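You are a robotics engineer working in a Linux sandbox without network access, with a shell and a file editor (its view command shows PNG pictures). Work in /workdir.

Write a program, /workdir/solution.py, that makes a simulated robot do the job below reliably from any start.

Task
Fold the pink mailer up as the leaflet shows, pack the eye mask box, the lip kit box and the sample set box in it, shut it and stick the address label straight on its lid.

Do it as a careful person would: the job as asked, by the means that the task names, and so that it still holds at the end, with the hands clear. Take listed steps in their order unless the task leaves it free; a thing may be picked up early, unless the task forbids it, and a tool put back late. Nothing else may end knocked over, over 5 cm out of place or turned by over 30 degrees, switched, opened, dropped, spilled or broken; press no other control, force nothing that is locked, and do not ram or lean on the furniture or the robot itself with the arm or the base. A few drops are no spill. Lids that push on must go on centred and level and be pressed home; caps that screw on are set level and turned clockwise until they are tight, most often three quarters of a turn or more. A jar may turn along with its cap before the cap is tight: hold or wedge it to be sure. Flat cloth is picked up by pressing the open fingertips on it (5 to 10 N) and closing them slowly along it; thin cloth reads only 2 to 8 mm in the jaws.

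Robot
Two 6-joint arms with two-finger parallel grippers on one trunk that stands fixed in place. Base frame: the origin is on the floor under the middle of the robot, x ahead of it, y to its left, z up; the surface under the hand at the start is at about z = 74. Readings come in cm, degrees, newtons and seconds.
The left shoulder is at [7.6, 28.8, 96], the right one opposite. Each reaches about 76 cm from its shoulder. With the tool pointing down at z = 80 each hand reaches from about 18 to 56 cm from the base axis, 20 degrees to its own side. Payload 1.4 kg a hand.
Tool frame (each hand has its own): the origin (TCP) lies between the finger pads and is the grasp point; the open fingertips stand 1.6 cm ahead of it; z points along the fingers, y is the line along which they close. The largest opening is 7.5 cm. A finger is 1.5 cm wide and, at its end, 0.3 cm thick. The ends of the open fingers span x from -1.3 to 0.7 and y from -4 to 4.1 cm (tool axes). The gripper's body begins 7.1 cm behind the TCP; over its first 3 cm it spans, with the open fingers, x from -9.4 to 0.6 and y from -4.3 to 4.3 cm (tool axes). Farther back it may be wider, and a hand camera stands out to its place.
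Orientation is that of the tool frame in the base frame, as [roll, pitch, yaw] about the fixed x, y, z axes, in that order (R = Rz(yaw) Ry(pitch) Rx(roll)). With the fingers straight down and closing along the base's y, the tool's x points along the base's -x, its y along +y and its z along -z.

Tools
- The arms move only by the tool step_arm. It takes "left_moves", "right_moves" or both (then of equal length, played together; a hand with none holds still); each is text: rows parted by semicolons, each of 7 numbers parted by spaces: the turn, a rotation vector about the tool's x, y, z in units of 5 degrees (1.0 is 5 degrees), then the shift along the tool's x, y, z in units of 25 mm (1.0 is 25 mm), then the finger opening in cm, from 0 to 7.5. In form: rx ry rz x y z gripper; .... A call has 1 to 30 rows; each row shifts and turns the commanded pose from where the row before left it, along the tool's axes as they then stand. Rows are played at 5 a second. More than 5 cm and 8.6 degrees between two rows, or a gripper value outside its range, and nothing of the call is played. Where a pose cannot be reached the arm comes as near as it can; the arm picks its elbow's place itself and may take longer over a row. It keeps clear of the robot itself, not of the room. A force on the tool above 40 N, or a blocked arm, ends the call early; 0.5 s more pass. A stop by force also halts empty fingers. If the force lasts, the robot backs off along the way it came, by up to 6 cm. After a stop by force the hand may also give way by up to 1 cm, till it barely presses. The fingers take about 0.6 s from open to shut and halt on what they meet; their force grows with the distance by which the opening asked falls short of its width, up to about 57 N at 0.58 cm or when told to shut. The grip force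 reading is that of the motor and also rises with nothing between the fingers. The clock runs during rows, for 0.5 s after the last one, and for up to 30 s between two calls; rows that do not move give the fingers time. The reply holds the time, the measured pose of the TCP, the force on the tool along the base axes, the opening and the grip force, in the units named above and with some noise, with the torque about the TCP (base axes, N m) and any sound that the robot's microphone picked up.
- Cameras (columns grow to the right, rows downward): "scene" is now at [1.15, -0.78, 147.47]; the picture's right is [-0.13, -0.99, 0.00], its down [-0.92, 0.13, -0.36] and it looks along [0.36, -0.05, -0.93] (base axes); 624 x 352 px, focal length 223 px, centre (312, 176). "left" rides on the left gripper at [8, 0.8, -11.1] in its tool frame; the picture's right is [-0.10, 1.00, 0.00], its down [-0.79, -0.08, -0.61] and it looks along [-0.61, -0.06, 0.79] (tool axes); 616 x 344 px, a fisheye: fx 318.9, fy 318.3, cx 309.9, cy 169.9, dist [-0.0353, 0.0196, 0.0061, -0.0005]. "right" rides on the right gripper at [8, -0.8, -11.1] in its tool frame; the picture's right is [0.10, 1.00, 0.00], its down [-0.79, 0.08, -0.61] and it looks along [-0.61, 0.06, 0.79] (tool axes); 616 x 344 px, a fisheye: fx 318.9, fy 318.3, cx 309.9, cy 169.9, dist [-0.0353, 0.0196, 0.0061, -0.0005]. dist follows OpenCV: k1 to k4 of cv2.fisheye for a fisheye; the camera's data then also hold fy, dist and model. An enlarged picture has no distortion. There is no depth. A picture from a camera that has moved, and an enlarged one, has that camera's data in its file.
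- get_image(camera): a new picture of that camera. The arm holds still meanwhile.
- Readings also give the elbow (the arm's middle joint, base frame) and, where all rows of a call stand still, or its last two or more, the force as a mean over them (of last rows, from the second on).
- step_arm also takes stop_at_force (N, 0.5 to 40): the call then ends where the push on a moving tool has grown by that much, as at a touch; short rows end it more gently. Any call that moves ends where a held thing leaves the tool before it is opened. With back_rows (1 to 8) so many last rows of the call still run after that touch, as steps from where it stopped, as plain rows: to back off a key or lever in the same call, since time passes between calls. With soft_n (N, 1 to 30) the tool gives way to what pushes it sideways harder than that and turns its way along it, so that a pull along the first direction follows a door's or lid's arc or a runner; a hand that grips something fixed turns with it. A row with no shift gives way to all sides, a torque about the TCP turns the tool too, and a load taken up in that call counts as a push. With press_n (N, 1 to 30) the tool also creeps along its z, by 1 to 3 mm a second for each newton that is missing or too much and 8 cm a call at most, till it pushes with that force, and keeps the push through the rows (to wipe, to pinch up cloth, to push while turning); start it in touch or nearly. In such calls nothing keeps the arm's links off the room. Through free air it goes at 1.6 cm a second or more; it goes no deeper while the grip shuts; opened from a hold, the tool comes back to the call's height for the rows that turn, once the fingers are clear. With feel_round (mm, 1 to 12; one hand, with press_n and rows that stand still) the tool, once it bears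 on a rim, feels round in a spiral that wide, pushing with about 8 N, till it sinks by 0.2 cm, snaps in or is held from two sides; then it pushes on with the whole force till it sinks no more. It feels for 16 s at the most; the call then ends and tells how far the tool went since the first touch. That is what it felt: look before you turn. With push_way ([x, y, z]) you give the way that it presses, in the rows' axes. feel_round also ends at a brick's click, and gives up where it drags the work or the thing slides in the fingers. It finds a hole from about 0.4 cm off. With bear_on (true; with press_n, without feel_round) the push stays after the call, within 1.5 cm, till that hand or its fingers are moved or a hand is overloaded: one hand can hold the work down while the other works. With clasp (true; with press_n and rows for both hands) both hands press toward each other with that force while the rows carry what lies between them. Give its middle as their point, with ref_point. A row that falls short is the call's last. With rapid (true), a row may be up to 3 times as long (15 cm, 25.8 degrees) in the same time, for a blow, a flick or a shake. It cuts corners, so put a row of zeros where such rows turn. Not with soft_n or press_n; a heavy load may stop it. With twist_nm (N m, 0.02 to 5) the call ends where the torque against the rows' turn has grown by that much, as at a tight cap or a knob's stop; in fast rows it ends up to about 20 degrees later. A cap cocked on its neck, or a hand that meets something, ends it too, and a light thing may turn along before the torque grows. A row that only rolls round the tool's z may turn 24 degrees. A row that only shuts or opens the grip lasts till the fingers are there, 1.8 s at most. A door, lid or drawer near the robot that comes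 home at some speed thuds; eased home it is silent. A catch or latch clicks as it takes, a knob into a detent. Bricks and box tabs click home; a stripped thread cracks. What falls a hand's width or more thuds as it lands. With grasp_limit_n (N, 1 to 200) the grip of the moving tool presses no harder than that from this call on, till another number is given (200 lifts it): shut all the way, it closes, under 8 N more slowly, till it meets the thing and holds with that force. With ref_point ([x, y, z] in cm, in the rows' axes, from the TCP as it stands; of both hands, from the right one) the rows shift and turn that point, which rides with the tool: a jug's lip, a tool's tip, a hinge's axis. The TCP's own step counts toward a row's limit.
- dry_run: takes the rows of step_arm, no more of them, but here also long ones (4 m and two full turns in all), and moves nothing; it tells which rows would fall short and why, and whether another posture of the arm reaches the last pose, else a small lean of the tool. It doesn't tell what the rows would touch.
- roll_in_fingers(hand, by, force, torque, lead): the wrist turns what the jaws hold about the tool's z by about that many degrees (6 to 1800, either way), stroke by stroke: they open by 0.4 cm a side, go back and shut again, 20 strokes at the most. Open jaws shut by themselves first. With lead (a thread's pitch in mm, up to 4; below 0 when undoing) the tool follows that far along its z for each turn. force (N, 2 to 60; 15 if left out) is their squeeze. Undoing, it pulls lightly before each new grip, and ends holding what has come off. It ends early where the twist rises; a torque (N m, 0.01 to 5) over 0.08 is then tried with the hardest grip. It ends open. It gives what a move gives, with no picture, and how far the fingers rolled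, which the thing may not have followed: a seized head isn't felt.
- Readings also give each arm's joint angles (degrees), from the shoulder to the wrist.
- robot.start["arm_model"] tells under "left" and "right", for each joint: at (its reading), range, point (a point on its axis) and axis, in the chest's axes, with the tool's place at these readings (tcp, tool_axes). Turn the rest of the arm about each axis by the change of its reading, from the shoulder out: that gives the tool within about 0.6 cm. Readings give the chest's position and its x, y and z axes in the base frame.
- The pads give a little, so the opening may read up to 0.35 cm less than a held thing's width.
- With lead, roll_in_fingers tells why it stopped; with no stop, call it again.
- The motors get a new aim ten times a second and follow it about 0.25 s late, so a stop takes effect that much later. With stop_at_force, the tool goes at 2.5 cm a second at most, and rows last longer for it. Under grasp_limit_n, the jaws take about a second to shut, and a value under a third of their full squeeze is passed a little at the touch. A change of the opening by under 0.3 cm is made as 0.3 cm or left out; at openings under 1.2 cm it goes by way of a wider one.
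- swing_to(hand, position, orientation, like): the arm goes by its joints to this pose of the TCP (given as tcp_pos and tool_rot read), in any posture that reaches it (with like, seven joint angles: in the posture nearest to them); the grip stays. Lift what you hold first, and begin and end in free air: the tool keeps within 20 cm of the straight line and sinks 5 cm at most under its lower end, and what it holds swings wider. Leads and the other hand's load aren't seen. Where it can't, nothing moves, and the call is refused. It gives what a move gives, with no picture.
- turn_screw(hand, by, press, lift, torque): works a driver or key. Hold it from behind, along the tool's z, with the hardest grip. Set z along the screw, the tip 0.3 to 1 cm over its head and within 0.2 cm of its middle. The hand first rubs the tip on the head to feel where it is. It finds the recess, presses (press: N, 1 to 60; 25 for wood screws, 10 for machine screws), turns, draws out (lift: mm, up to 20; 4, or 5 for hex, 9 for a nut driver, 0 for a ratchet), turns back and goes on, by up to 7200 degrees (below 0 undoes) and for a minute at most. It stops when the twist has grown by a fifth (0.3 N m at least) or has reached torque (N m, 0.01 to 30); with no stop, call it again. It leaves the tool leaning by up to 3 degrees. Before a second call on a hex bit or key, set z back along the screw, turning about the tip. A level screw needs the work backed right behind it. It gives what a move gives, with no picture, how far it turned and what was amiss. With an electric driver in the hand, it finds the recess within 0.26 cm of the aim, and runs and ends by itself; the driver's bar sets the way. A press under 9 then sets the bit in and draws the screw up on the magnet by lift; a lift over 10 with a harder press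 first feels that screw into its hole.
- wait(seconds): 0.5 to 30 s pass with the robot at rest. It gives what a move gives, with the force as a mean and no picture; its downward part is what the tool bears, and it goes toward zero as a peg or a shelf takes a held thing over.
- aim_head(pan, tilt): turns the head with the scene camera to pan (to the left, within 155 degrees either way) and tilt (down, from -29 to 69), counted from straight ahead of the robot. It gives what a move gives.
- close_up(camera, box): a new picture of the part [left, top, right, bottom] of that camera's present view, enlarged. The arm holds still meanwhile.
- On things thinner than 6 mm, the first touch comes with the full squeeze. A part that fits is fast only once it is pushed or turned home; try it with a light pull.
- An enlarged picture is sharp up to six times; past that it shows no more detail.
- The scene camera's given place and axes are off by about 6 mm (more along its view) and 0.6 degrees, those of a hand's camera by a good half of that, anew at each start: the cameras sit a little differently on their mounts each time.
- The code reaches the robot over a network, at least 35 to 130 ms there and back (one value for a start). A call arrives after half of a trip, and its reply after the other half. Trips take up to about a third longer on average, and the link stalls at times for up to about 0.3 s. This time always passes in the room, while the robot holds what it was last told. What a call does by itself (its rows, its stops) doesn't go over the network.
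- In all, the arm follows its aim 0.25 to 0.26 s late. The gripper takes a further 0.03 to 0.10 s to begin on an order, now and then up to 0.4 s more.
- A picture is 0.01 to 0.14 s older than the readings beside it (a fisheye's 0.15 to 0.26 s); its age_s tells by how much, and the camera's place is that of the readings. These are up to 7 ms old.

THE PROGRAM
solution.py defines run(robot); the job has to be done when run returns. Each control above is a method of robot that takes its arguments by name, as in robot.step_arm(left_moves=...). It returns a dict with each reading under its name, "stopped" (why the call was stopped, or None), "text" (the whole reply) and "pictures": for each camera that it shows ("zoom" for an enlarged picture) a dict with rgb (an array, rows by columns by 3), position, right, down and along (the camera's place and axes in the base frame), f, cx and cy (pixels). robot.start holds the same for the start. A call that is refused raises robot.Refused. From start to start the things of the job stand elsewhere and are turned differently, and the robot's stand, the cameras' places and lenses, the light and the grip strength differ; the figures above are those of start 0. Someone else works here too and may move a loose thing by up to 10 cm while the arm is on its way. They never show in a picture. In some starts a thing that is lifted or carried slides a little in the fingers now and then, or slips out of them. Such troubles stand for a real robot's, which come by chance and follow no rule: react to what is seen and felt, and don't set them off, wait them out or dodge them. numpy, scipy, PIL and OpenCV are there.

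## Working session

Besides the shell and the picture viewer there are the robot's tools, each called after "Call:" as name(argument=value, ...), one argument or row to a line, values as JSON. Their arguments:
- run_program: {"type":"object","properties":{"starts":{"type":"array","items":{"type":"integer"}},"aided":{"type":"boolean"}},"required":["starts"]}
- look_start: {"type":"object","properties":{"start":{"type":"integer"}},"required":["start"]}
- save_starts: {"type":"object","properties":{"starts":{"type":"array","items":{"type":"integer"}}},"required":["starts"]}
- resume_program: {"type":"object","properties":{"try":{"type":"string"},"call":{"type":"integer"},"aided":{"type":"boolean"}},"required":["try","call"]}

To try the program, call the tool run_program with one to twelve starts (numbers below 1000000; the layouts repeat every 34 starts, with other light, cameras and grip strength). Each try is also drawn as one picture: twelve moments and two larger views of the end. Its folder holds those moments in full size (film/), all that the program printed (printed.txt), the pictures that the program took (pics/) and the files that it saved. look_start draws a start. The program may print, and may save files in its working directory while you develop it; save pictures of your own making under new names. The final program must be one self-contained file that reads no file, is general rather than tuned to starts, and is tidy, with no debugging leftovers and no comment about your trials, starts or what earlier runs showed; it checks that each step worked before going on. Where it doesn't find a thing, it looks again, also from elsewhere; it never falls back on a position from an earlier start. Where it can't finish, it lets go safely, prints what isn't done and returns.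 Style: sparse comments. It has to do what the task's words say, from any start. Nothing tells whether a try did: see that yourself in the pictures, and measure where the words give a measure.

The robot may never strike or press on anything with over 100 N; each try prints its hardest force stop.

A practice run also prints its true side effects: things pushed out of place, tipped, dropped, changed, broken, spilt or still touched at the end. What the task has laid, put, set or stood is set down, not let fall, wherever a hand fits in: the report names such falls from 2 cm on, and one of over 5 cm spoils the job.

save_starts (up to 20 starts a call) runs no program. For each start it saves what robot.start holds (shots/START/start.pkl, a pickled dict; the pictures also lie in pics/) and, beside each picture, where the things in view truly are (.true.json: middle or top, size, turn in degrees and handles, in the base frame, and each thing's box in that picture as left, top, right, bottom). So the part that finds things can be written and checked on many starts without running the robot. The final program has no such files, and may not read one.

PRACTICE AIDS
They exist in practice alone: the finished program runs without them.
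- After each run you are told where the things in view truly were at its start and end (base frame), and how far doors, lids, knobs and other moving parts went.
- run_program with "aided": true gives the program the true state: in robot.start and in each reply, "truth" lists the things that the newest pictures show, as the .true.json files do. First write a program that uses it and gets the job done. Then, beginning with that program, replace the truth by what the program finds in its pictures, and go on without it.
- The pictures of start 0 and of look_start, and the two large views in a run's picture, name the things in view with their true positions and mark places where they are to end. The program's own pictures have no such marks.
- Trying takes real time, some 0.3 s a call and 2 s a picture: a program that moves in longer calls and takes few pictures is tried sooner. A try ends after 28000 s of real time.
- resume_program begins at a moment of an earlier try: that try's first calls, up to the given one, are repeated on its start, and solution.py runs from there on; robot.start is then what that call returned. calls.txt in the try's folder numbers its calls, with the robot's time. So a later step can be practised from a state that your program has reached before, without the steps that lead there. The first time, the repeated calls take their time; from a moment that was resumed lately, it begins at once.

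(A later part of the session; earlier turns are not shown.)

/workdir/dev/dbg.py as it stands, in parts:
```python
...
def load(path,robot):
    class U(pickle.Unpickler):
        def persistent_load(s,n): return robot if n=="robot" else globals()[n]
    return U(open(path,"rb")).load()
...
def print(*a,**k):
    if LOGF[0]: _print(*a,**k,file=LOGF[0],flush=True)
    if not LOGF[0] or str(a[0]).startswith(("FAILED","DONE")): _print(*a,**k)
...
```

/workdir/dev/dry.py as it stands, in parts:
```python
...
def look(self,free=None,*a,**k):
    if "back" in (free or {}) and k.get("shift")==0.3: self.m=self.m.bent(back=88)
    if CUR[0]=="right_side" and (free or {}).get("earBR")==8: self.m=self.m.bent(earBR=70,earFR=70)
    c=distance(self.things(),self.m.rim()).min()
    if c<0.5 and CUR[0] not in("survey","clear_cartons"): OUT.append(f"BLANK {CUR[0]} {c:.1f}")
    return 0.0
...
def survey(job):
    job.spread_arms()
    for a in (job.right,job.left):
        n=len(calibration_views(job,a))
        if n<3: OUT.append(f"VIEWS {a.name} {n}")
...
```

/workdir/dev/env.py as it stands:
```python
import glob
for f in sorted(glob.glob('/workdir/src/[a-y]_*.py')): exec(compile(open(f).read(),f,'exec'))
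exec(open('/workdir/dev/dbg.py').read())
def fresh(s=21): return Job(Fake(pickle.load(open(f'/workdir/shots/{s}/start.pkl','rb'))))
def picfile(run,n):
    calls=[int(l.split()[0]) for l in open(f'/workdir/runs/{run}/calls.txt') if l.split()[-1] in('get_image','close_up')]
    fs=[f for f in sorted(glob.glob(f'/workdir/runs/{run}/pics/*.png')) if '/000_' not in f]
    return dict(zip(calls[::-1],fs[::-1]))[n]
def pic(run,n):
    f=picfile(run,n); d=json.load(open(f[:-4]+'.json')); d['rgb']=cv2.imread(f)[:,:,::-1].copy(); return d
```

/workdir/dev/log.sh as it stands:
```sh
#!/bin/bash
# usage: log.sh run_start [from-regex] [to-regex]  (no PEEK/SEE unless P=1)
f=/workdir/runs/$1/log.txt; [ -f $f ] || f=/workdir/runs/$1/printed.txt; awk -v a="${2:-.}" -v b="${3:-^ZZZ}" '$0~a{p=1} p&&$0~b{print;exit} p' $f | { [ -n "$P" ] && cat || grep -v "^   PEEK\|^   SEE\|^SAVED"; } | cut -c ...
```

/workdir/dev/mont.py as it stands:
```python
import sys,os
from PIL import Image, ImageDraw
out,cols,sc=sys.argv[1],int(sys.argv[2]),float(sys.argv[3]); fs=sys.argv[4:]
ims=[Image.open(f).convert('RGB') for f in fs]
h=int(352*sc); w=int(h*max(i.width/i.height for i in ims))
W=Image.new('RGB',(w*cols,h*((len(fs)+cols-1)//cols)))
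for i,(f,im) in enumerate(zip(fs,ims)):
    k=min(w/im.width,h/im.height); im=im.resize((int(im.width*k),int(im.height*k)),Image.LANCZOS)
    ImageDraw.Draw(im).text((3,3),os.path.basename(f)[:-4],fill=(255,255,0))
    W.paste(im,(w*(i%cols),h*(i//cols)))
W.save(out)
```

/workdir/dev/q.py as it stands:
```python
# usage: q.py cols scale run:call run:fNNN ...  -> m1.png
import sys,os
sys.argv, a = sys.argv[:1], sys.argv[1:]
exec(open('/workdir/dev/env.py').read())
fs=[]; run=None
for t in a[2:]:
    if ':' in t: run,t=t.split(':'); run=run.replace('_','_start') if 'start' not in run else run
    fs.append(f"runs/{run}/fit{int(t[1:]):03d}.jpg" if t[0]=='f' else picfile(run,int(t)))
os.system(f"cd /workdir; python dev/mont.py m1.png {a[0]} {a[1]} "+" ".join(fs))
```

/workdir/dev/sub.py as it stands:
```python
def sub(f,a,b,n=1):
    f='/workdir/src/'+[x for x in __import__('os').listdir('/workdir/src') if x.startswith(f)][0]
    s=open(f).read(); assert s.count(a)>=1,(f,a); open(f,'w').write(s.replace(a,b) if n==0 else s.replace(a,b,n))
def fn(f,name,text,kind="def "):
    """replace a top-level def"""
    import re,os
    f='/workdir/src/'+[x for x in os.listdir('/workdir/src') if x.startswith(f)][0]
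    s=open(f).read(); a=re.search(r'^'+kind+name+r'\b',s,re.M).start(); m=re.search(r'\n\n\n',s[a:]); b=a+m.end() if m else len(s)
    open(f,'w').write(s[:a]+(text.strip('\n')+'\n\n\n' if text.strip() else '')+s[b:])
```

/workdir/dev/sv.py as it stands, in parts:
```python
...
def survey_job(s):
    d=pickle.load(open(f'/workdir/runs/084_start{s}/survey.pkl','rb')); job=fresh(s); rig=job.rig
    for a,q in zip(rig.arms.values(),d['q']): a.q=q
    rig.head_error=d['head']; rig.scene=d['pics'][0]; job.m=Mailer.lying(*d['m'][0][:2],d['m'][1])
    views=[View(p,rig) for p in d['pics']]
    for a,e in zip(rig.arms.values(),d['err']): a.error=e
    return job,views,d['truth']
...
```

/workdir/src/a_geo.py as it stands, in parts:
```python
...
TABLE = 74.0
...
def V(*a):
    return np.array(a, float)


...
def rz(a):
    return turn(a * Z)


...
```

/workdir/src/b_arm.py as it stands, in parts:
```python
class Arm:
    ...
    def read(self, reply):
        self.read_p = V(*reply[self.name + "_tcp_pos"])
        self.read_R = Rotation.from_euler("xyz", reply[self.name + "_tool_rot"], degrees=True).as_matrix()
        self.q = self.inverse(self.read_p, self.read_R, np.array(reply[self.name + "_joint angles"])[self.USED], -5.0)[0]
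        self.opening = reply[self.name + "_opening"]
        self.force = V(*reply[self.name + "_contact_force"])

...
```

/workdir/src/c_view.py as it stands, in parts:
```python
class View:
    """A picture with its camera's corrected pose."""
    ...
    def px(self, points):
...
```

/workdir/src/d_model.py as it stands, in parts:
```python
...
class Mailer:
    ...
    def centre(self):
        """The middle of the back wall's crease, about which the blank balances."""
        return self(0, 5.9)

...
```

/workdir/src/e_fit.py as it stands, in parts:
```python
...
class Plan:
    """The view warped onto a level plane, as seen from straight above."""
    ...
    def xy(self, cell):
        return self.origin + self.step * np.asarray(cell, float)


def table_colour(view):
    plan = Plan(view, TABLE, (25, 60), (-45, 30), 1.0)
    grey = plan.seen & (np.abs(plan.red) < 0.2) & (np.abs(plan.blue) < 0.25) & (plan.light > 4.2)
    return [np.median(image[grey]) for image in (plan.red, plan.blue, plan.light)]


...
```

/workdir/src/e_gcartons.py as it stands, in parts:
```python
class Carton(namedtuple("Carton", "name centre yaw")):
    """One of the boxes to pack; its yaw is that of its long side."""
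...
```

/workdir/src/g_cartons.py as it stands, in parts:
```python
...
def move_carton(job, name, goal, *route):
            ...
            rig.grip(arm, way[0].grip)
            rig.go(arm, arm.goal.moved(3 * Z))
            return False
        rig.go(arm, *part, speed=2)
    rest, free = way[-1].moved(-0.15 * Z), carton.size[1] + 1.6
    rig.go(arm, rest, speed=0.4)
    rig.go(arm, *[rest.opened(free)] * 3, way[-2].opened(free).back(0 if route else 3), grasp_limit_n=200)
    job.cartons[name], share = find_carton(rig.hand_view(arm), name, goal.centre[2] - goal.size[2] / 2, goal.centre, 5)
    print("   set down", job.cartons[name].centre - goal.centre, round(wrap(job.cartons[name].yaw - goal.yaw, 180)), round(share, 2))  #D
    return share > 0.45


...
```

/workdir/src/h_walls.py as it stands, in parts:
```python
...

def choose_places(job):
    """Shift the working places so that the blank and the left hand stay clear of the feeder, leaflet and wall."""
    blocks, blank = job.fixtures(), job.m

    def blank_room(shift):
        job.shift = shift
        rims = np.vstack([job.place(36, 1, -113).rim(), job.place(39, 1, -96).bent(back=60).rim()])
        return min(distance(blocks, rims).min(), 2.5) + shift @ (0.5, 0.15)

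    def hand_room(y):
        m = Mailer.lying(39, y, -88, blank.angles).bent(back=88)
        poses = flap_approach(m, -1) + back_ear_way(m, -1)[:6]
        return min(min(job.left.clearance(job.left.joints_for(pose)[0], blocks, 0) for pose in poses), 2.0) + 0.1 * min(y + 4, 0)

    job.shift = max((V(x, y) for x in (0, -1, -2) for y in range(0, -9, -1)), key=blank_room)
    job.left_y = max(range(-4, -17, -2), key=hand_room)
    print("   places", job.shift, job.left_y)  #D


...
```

View /workdir/m1.png

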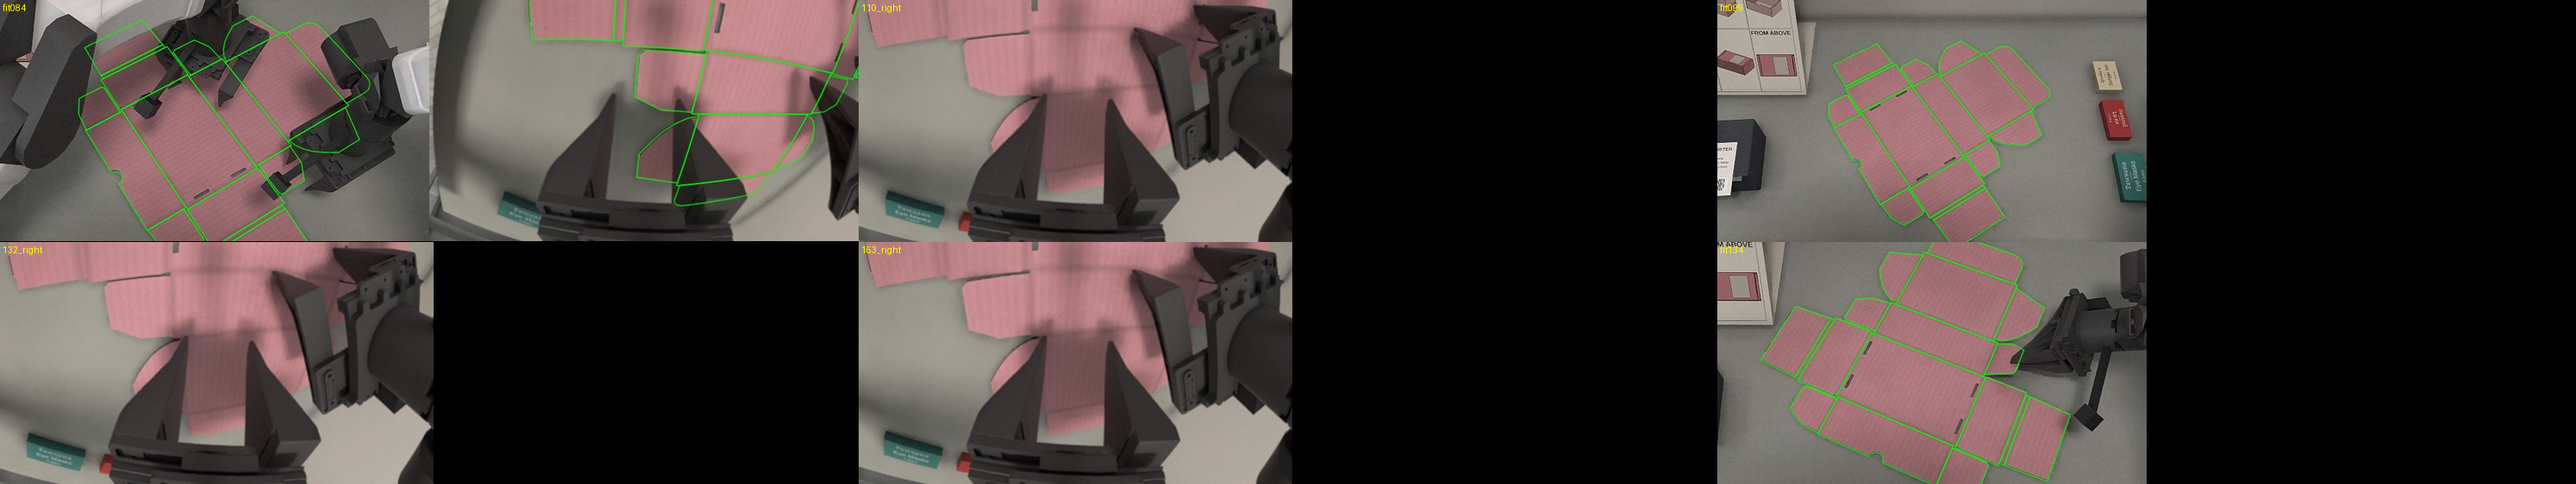

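```bash
cd /workdir && for s in 1 4 5 6 7 8 9; do echo $s $(grep -h "lifted\|scooped" runs/089_start$s/log.txt | sed 's/M=.*0) *//'); done; for s in 4 3 7; do echo "=== $s"; P=1 W=250 dev/log.sh 089_start$s "STEP tuck_in" | sed 's/ inner[LR]=[0-9.]*//g; s/ outer[LR]=[0-9.]*//g; s/ top[LR]=[0-9.]*//g; s/ ear[BF][LR]=[0-9.]*//g; s/ back=[0-9.]*//; s/ front=[0-9.]*//; s/ z0.0 tilt0//' | cut -c1-150; done
```

```text
1 PEEK 64 lifted earBR=51.7 scooped -15 0.2
4 PEEK 64 lifted earBR=55.7 scooped 0 0.2
5 PEEK 46 lifted scooped 0 0.0 PEEK 62 lifted earBR=47.8 scooped 0 0.21
6 PEEK 65 lifted scooped 0 0.0 PEEK 81 lifted scooped 0 0.0 PEEK 98 lifted earBR=55.7 scooped 0 0.2
7 PEEK 64 lifted earBR=59.9 scooped 0 0.2
8 PEEK 71 lifted earBR=52.5 scooped 0 0.22
9 PEEK 54 lifted earBR=50.2 scooped -15 0.2
=== 4
STEP tuck_in
   LOOK 256 (42.9,6.5,-79) moved [ 0.9 -0.5] -3 share 0.45/70 err [-0.83 -0.61] 0 z0.4 tilt2 lid=52/49 tuck=2/-1 wingL=105/103 | front~=92
   PEEK 261 astride M=([43.8,7.1,74.1],-81.0,0) back~=91 front~=90 lid=52.4 tuck=115.2 wingL=103.2 wingR=172.0
   NOTE 262 stopped in row 7 (left hand): the held thing left the tool; the commanded pose is now the measured one
   PEEK 264 low M=([44.1,7.0,74.2],-82.0,0) back~=92 lid=67.2 tuck=115.2 wingL=103.2 wingR=172.0
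   PEEK 266 in M=([44.0,7.1,74.2],-81.0,0) lid=67.2 tuck=103.9 wingR=172.0
   LOOK 267 (43.2,6.6,-81) moved [0.4 0.1] -3 share 0.51/63 err [-0.77 -0.54] -0 z0.1 tilt0 lid=72/67 | 
   rim 268 0.97 M=([44.0,7.1,74.2],-81.0,1) lid=67.2 tuck=103.9 wingR=172.0
   PEEK 271 held M=([43.9,7.1,74.1],-81.0,0) back~=92 front~=89 lid=67 wingL=103.2 wingR=172.0
   PEEK 273 free M=([43.9,7.1,74.1],-81.0,0) back~=92 front~=89 lid=64.7 wingL=103.1 wingR=103.3
   PEEK 277 pressed M=([43.9,7.0,74.1],-81.0,0) lid=91.2 tuck=88.3 wingL=103.1
   LOOK 280 (43.1,6.5,-81) moved [-0.2 -0.1] 0 share 0.72/108 err [-0.83 -0.5 ] -0  | back~=91 front~=89
   lid 282 73.0 M=([43.9,7.0,74.1],-81.0,0) lid=91.2 tuck=88.4 wingR=103.3
   PEEK 286 pressed M=([43.9,7.0,74.1],-81.0,0) lid=91.3 tuck=88.3 wingL=103.1
   LOOK 289 (43.0,6.5,-81) moved [-0.  0.] -0 share 0.76/116 err [-0.85 -0.48] -0  | back~=92 front~=89
   lid 291 73.0 M=([43.9,7.0,74.1],-81.0,0) lid=91.2 tuck=88.4 wingR=103.3
FAILED tuck_in Failed('the lid did not stay shut') call 293 ['drive:2255', 'tuck_in:2006']
SAVED failed call 293 t 605.8
   SEE 294 failed M=([43.9,7.0,74.1],-81.0,0) lid=91.2 tuck=88.4 wingL=103.1
=== 3
STEP tuck_in
   LOOK 317 (42.4,6.6,-79) moved [ 0.4 -0.4] -3 share 0.48/74 err [-0.84  0.25] 0 z0.1 tilt0 lid=50/50 tuck=1/-0 wingL=105/103 | front~=90
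   PEEK 322 astride M=([43.7,6.6,74.1],-81.0,0) back~=91 front~=89 lid=54.3 tuck=112.1 wingL=103.2 wingR=172.0
   PEEK 324 low M=([44.0,6.4,74.2],-82.0,0) back~=93 lid=70.5 tuck=112.4 wingL=103.2 wingR=172.0
   PEEK 326 in M=([43.9,6.5,74.3],-82.0,1) lid=70.6 tuck=102.9 wingR=172.0
   LOOK 327 (43.0,6.7,-82) moved [0.7 0. ] -3 share 0.60/78 err [-0.86  0.18] 0 z0.2 tilt1 lid=74/71 | 
   rim 328 0.95 M=([43.9,6.5,74.3],-82.0,1) lid=70.6 tuck=102.9 wingR=172.0
   PEEK 330 held M=([43.8,6.5,74.1],-82.0,0) back~=91 front~=90 lid=70.2 wingL=103.2 wingR=172.0
   PEEK 332 free M=([43.8,6.4,74.1],-82.0,0) back~=90 front~=90 lid=68.7 wingL=103.2 wingR=103.3
   PEEK 336 pressed M=([43.8,6.4,74.1],-82.0,0) lid=91.4 tuck=88.1 wingL=103.1
   LOOK 339 (42.9,6.7,-81) moved [-0.1  0. ] 0 share 0.62/103 err [-0.87  0.3 ] 1  | back~=91 front~=89
   lid 341 85.5 M=([43.8,6.4,74.1],-82.0,0) lid=91.4 tuck=88.2 wingR=103.3
   rim 343 0.9 M=([43.8,6.4,74.1],-82.0,0) back~=91 front~=89 wingL=103.1
SAVED tuck_in call 343 t None
STEP stick_label
   find address label 0.97
   plan 2.9 (68, 0, 1) [42.93  6.7 ] -81
   LABEL 346 [28.44 32.49 81.7 ] -86.9 share 1.0 [([29.7, 32.4, 81.5], -87.0, 0)]
   LABEL 348 [28.37 32.48 81.69] -86.5 share 0.83 [([29.7, 32.4, 81.5], -87.0, 0)]
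   PEEK 350 under M=([43.8,6.4,74.1],-82.0,0) back~=91 lid=91.4 tuck=88.2 wingL=103.1
   PEEK 353 peeled M=([43.8,6.4,74.1],-82.0,0) back~=91 tuck=88.2 wingL=103.1
   LOOK 354 (42.9,6.6,-81) moved [-0.  -0.1] 0 share 0.74/122 err [-0.87  0.24] 1  | back~=91
   LABEL 357 [44.44  3.66 84.99] -88.5 share 0.41 off [1.43 0.55 0.11] -10.9 [([44.9, 4.9, 85.8], -75.0, 43)]
   box [-0.31 -0.41 -0.01] 1.1919813691125967
   LABEL 360 [44.27  2.39 85.35] -82.3 share 0.3 off [ 2.51 -0.03  0.28] -1.2 [([44.1, 6.2, 86.2], -67.0, 44)]
   box [-0.09 -0.41 -0.  ] 0.323888147461318
   SEE 363 laid M=([43.7,6.5,74.1],-82.0,0) lid=91.2 tuck=88.4 wingR=103.3
   LOOK 370 (42.6,6.7,-82) moved [-0.3  0. ] -1 share 0.68/121 err [-0.85  0.15] -0 lid=94 | back~=91 front~=91
   LABEL 371 [42.09  6.36 80.6 ] -67.1 share 0.98 off [-1.79 -0.69  0.01] 14.9 [([43.1, 6.2, 80.4], -67.0, 2)]
FAILED stick_label Failed('the label does not lie straight on the lid') call 371 ['drive:2255', 'stick_label:2166']
SAVED failed call 371 t None
   SEE 372 failed M=([43.5,6.5,74.1],-82.0,0) back~=91 front~=91 wingL=103.1
=== 7
STEP tuck_in
   LOOK 249 (42.7,6.4,-79) moved [ 0.7 -0.6] -3 share 0.58/88 err [-0.56 -0.11] 0 z0.3 tilt1 lid=52/50 tuck=2/-1 wingL=103/103 | front~=93
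   PEEK 254 astride M=([43.9,6.5,74.1],-80.0,0) back~=92 front~=89 lid=54.5 tuck=111.1 wingL=103.2 wingR=172.0
   PEEK 256 low M=([44.2,6.3,74.3],-82.0,1) back~=93 front~=92 lid=67.1 tuck=114.2 wingL=103.2 wingR=172.0
   PEEK 258 in M=([43.9,6.5,74.6],-80.0,2) lid=67.1 tuck=103.9 wingR=172.0
   LOOK 259 (43.4,6.4,-80) moved [0.6 0. ] -2 share 0.68/88 err [-0.54 -0.09] -0 z0.5 tilt2 lid=72/67 |
   rim 260 0.94 M=([43.9,6.5,74.6],-80.0,2) lid=67.1 tuck=103.9 wingR=172.0
   PEEK 262 held M=([44.0,6.4,74.3],-81.0,1) back~=93 front~=92 lid=66.9 wingL=103.2 wingR=172.0
   PEEK 264 free M=([43.7,6.3,74.1],-80.0,0) back~=91 front~=89 lid=65.2 wingL=103.1 wingR=103.3
   PEEK 267 pressed M=([43.7,6.3,74.1],-80.0,0) lid=91.2 tuck=88.4 wingL=103.1
   LOOK 270 (43.1,6.2,-80) moved [-0.2 -0.3] -0 share 0.58/104 err [-0.59 -0.15] -0  | back~=91 front~=90
   lid 272 88.0 M=([43.7,6.3,74.1],-80.0,0) lid=91.1 tuck=88.4 wingR=103.3
   rim 274 0.88 M=([43.7,6.3,74.1],-80.0,0) back~=91 front~=90 wingL=103.1
SAVED tuck_in call 274 t None
STEP stick_label
   find address label 0.9
   plan 4.0 (40, 0, 1) [43.11  6.15] -80
   LABEL 277 [38.47 48.96 82.47] -54.9 share 0.95 [([39.5, 49.3, 81.5], -55.0, 0)]
   LABEL 279 [38.37 49.15 82.32] -54.7 share 0.89 [([39.5, 49.3, 81.5], -55.0, 0)]
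   PEEK 281 under M=([43.7,6.3,74.1],-80.0,0) back~=91 front~=90 lid=91.1 tuck=88.4 wingL=103.1
   PEEK 284 peeled M=([43.7,6.3,74.1],-80.0,0) back~=91 front~=90 lid=91.1 wingL=103.1
   LOOK 285 (43.1,6.2,-80) moved [-0.  0.] 0 share 0.60/107 err [-0.6  -0.15] -0  | back~=91 front~=90
   LABEL 288 [44.24  4.41 84.77] -85.8 share 0.27 off [-0.21  0.44 -0.02] -7.0 [([45.7, 4.1, 84.9], -81.0, 44)]
   box [-0.03 -0.21 -0.01] 0.08116259874705634
   find address label 0.57
   find address label 0.54
   find address label 0.53
   find address label 0.53
   find address label 0.53
   find address label 0.52
   find address label 0.59
   find address label 0.67
FAILED stick_label Failed('the address label was not found') call 305 ['drive:2255', 'stick_label:2143', 'take_label:2095', 'find:1180']
SAVED failed call 305 t None
   SEE 306 failed lid=91.1 tuck=88.4 wingL=103.1
```

```bash
cd /workdir && python dev/q.py 3 1.0 089_3:f357 f360 089_7:f288 089_3:353 089_7:284 089_4:282 089_3:341 089_7:272 089_3:f371
```

```text
(no output)
```

View /workdir/m1.png

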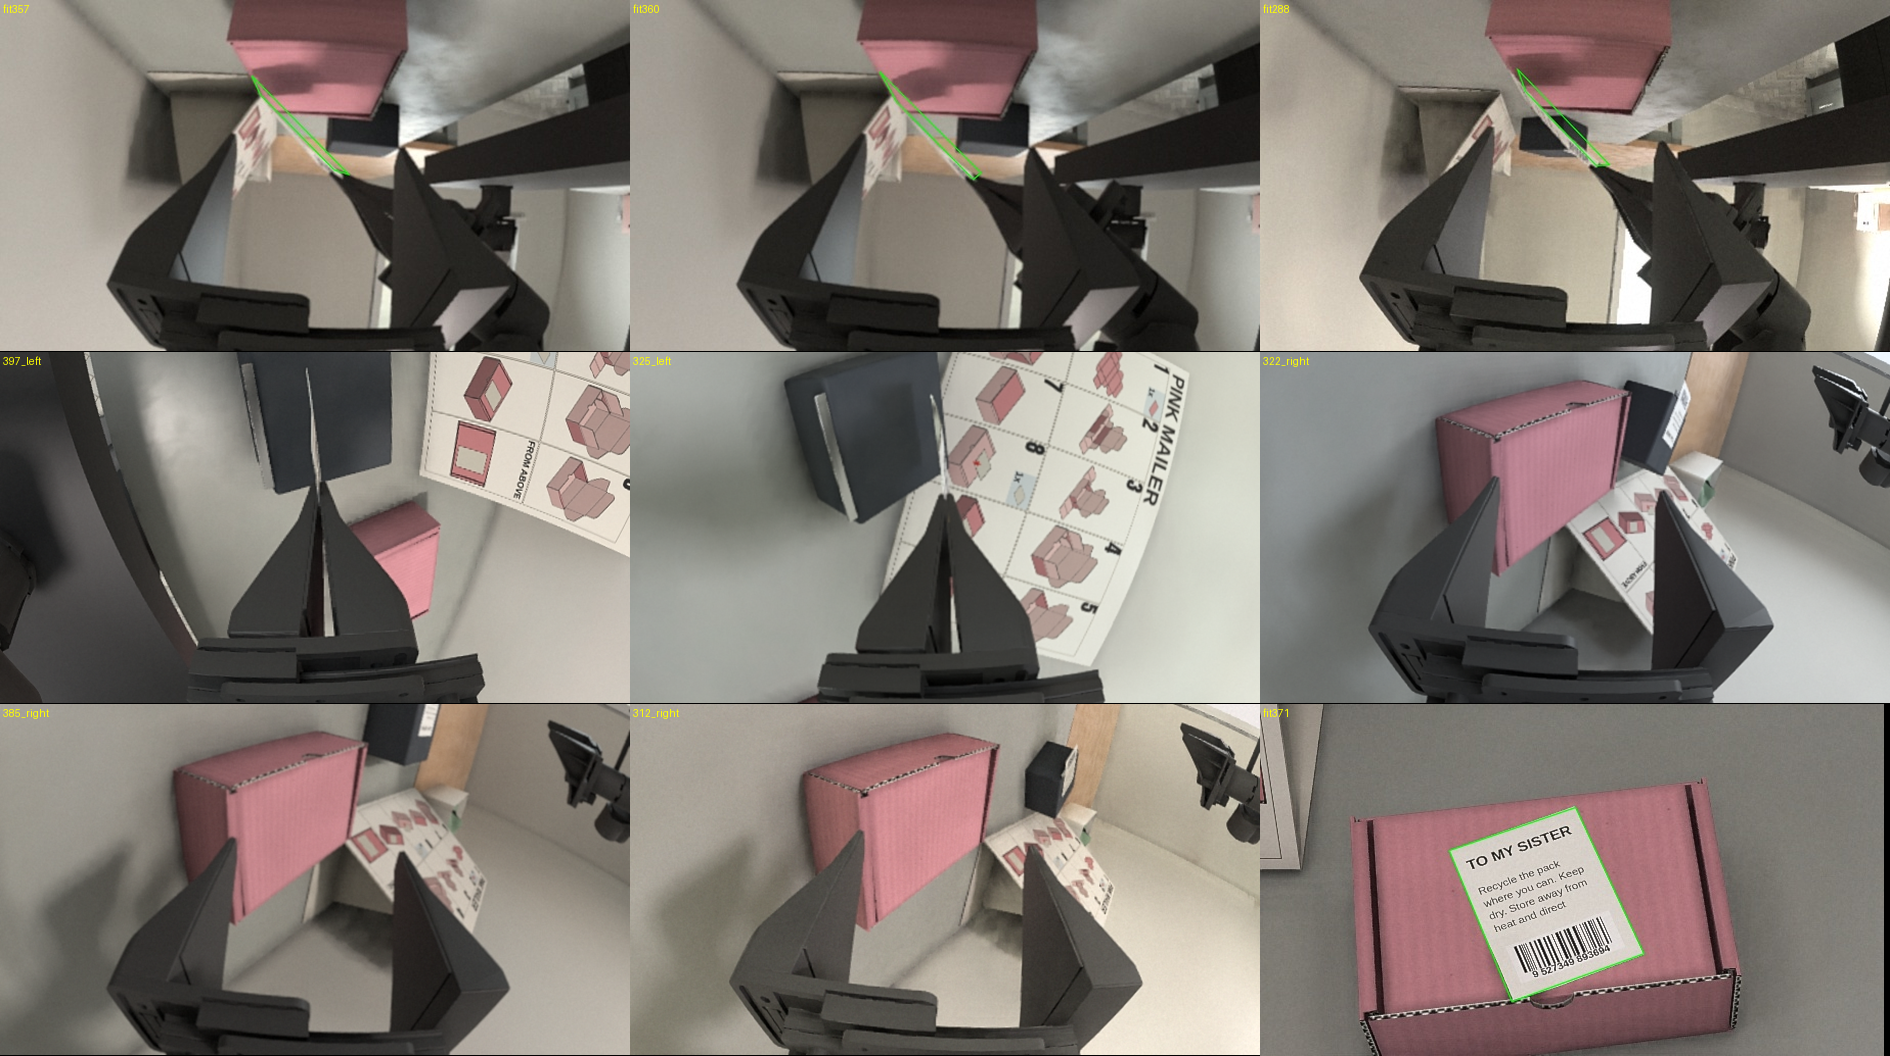

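```bash
cd /workdir && grep -h "clamped\|both ears" runs/08[79]_start*/log.txt runs/087_start*/printed.txt 2>/dev/null | awk '{printf "%s %s %.2f | ", $1,$2,$3}'; echo; cat dev/sub.py; python - <<'E'
exec(open('/workdir/dev/env.py').read())
j=fresh(3); print(j.right.limits)
print(pic('089_start1',212).keys()); import os; print([f for f in os.listdir('/workdir/runs/089_start1/pics')][:8])
E
```

```text
both ears 0.29 | clamped 0.22 1.75 | both ears 0.29 | clamped 0.22 0.78 | both ears 0.23 | clamped 0.26 2.73 | both ears 0.26 | clamped 0.23 1.60 | both ears 0.29 | clamped 0.21 1.46 | both ears 0.28 | clamped 0.21 1.63 | both ears 0.26 | clamped 0.2 1.49 | both ears 0.23 | clamped 0.25 2.67 | both ears 0.23 | clamped 0.25 2.62 | both ears 0.27 | clamped 0.22 1.56 | both ears 0.29 | clamped 0.23 2.18 | both ears 0.29 | clamped 0.22 2.00 | both ears 0.27 | clamped 0.21 1.93 | both ears 0.26 | clamped 0.26 2.84 | both ears 0.26 | clamped 0.23 1.36 | both ears 0.30 | clamped 0.23 1.84 | 
def sub(f,a,b,n=1):
    f='/workdir/src/'+[x for x in __import__('os').listdir('/workdir/src') if x.startswith(f)][0]
    s=open(f).read(); assert s.count(a)>=1,(f,a); open(f,'w').write(s.replace(a,b) if n==0 else s.replace(a,b,n))
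def fn(f,name,text,kind="def "):
    """replace a top-level def"""
    import re,os
    f='/workdir/src/'+[x for x in os.listdir('/workdir/src') if x.startswith(f)][0]
    s=open(f).read(); a=re.search(r'^'+kind+name+r'\b',s,re.M).start(); m=re.search(r'\n\n\n',s[a:]); b=a+m.end() if m else len(s)
    open(f,'w').write(s[:a]+(text.strip('\n')+'\n\n\n' if text.strip() else '')+s[b:])
[[-148.  173.]
 [ -88.  118.]
 [   2.  175.]
 [ -88.   88.]
 [   2.  178.]
 [-118.  118.]]
dict_keys(['position', 'right', 'down', 'along', 'f', 'cx', 'cy', 'fy', 'dist', 'model', 'age_s', 'rgb'])
['106_zoom.png', '252_zoom.png', '258_zoom.png', '106_zoom.json', '263_right.png', '066_zoom.json', '007_zoom.json', '015_right.json']
```

```bash
cd /workdir && cat > /tmp/e.py <<'E'
exec(open('/workdir/dev/sub.py').read())
fn('e_gc','find_carton','''
def match_carton(view, plan, like, name, base):
    """The carton's pose on a plan of how like it (-1 to 1) each spot is, and how well (up to 1) it matches."""
    size, like = Carton.KINDS[name][0], like.astype(np.float32)
    grid = np.stack(np.meshgrid(*[np.arange(-7.2, 7.3, 0.4)] * 2), -1)
    best = (-np.inf,)
    for yaw in range(0, 180, 9):
        beyond = (np.abs(grid @ rz(yaw)[:2, :2]) - size[:2] / 2).max(-1)
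        inside, around = beyond < 0, np.abs(beyond - 1.6) < 0.5
        shape = np.float32(inside / inside.sum() - 0.5 * around / around.sum())
        _, score, _, cell = cv2.minMaxLoc(cv2.matchTemplate(like, shape, cv2.TM_CCORR))
        best = max(best, (score, *(plan.xy(cell) + 7.2), yaw))
    close = np.linalg.norm(plan.points[..., :2] - best[1:3], axis=-1) < 8
    points, like = plan.points[close], like[close]
    # The sides show too: a ray meets the carton if it does so at any depth.
    depths = points + (points - view.eye) * np.linspace(0, size[2], 4)[:, None, None] / (view.eye[2] - base - size[2])

    def outside(x):
        return (np.abs((depths[..., :2] - x[:2]) @ rz(10 * x[2])[:2, :2]) - size[:2] / 2).max(-1)

    start = V(*best[1:3], best[3] / 10)
    x = minimize(lambda x: like @ np.tanh(outside(x).min(0) / 0.35), start, method="Nelder-Mead",
                 options=dict(initial_simplex=start + np.r_[[np.zeros(3)], 0.6 * np.eye(3)], xatol=0.02, fatol=0.1)).x
    inside, around = like[outside(x)[0] < -0.2] > 0, like[np.abs(outside(x).min(0) - 1) < 0.5] > 0
    share = inside.sum() / max(len(inside), 1) - around.sum() / max(len(around), 1)
    return Carton(name, V(*x[:2], base + size[2] / 2), 10 * x[2]), share


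def find_carton(view, name, table):
    """Find a carton anywhere on the table by its colour."""
    size, colour, tolerance, darkest = Carton.KINDS[name]
    plan = Plan(view, TABLE + size[2], (8, 84), (-68, 30), 0.4)
    red, blue, light = table_colour(view)
    off = np.hypot((plan.red - red - colour[0]) / tolerance[0], (plan.blue - blue - colour[1]) / tolerance[1])
    like = np.clip(3 * (1 - off), -1, 1)
    like[plan.light - light < darkest] = -1
    like[~plan.seen | ((plan.light - light < -0.6) & (like < 0))] = 0
    like[(np.abs(plan.points - table.centre) > table.half + 3)[..., :2].any(-1)] = -1
    return match_carton(view, plan, like, name, TABLE)


def refit_carton(view, carton):
    """Fit a carton near its known place, by whatever colour it has there against its surroundings."""
    base = carton.centre[2] - carton.size[2] / 2
    plan = Plan(view, base + carton.size[2], *[(c - 11, c + 11) for c in carton.centre[:2]], 0.4)
    colour = cv2.medianBlur(np.stack([plan.light, 4 * plan.red, 4 * plan.blue], -1), 3)
    beyond = (np.abs((plan.points - carton.centre) @ rz(carton.yaw)) - carton.size / 2)[..., :2].max(-1)
    parts = plan.seen & (beyond < -0.5), plan.seen & (np.abs(beyond - 2) < 0.8)
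    if min(map(np.sum, parts)) < 30:
        return carton, 0.0
    own, ground = (np.median(colour[part], 0) for part in parts)
    contrast = np.linalg.norm(own - ground)
    if contrast < 0.15:
        return carton, 0.0
    along = (colour - ground) @ (own - ground) / contrast ** 2
    aside = np.linalg.norm(colour - ground - along[..., None] * (own - ground), axis=-1) / contrast
    like = np.clip(3 * (along - np.maximum(aside, 0.45)), -1, 1)
    like = cv2.morphologyEx(np.float32(like * plan.seen), cv2.MORPH_CLOSE, np.ones((3, 3), np.uint8))
    return match_carton(view, plan, like, carton.name, base)
''')
E
python /tmp/e.py; cat > /tmp/t.py <<'E'
exec(open('/workdir/dev/env.py').read())
import re as _re
tiles=[]
for run in sorted(glob.glob('/workdir/runs/089_start*')):
    name=run.split('/')[-1]; job,_=load(run+'/survey.pkl',None); rig=job.rig
    lines=open(run+'/log.txt').read().split('\n')
    calls=[l.split() for l in open(run+'/calls.txt')]
    # hand pictures in clear_cartons/pack: take truth-free priors from the log order
    hand=[int(c[0]) for c in calls if c[-1]=='get_image' and picfile(name,int(c[0])).endswith('right.png')]
    def span(a,b):
        g=lambda s:[int(l.split()[3]) for l in lines if l.startswith('SAVED '+s)]
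        return [n for n in hand if g(a) and n>g(a)[0] and n<=(g(b)+g('failed'))[0]]
    ns=span('choose_places','clear_cartons')+span('right_side','pack')
    ls=[l for l in lines if l.startswith(('   carton','   set down'))]
    if len(ns)!=len(ls): ns=ns[:len(ls)]
    for n,l in zip(ns,ls):
        if 'set down' in l: continue
        f=[float(x) for x in _re.findall(r'-?\d+\.?\d*',l)]
        v=View(pic(name,n),rig); v.eye,v.axes=v.given
        best=None
        for k in Carton.KINDS:
            if abs(TABLE+Carton.KINDS[k][0][2]/2-f[2])>0.01: continue
            c,s=refit_carton(v,Carton(k,V(*f[:3]),f[3]))
            if best is None or s>best[1]: best=(c,s)
        c,s=best
        print(name[-1],n,c.name[:6],V(*f[:2]),f[3],'->',c.centre[:2],round(c.yaw),round(s,2),'old',f[4:6],f[7],f[8])
        im=np.ascontiguousarray(v.pic['rgb'][:,:,::-1]).copy()
        cv2.polylines(im,[np.round(v.px(c.points([(1,1,1),(1,-1,1),(-1,-1,1),(-1,1,1)]))*8).astype(np.int32)],True,(0,255,0),1,cv2.LINE_AA,3)
        cv2.putText(im,f"{name[-1]}:{n} {s:.2f}",(225,230),0,0.6,(0,255,255),2)
        tiles.append(im[:240,215:425])
while len(tiles)%10: tiles.append(tiles[0]*0)
cv2.imwrite('/workdir/m1.png',np.vstack([np.hstack(tiles[i:i+10]) for i in range(0,len(tiles),10)]))
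E
python /tmp/t.py | awk '{print}' | cut -c1-120 | awk 'NR%4==0'
```

```text
1 185 eye ma [ 29.76 -32.63] -1.0 -> [ 27.94 -32.18] -3 1.0 old [29.36, -32.89] -1.0 0.68
1 220 sample [ 40.4  -32.26] 4.0 -> [ 38.74 -31.94] -1 0.92 old [44.5, -50.55] 7.0 0.5
1 236 lip ki [ 44.55 -50.54] 6.0 -> [ 44.55 -50.54] 6 0.0 old [49.44, -64.21] 72.0 0.11
3 48 sample [ 55.91 -25.41] 126.0 -> [ 55.56 -25.01] 129 1.0 old [54.46, -23.95] 128.0 1.0
3 287 sample [ 52.09 -40.98] 0.0 -> [ 53.06 -40.94] 0 1.0 old [52.23, -40.29] 1.0 0.96
4 197 eye ma [ 39.52 -44.34] -2.0 -> [ 40.45 -43.85] 174 1.0 old [39.3, -44.71] -6.0 0.58
6 30 lip ki [ 24.44 -38.92] 49.0 -> [ 24.99 -38.64] 49 1.0 old [23.24, -38.89] 49.0 0.96
6 240 lip ki [ 30.26 -41.76] 0.0 -> [ 32.15 -42.56] 0 1.0 old [30.32, -42.1] -1.0 0.83
7 38 sample [ 45.97 -24.48] 101.0 -> [ 46.22 -24.14] 100 1.0 old [45.4, -24.85] 102.0 1.0
7 217 sample [ 40.39 -32.17] -1.0 -> [ 41.21 -31.99] -3 1.0 old [40.51, -32.2] 0.0 1.0
8 220 eye ma [ 30.41 -36.39] 0.0 -> [ 30.59 -37.38] 0 1.0 old [27.34, -36.29] 8.0 0.58
8 250 sample [ 53.38 -36.3 ] -2.0 -> [ 54.31 -37.14] 0 1.0 old [53.21, -36.14] 1.0 1.0
9 182 eye ma [ 29.37 -39.63] 0.0 -> [ 30.   -40.07] -3 1.0 old [29.75, -39.98] 2.0 0.6
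```

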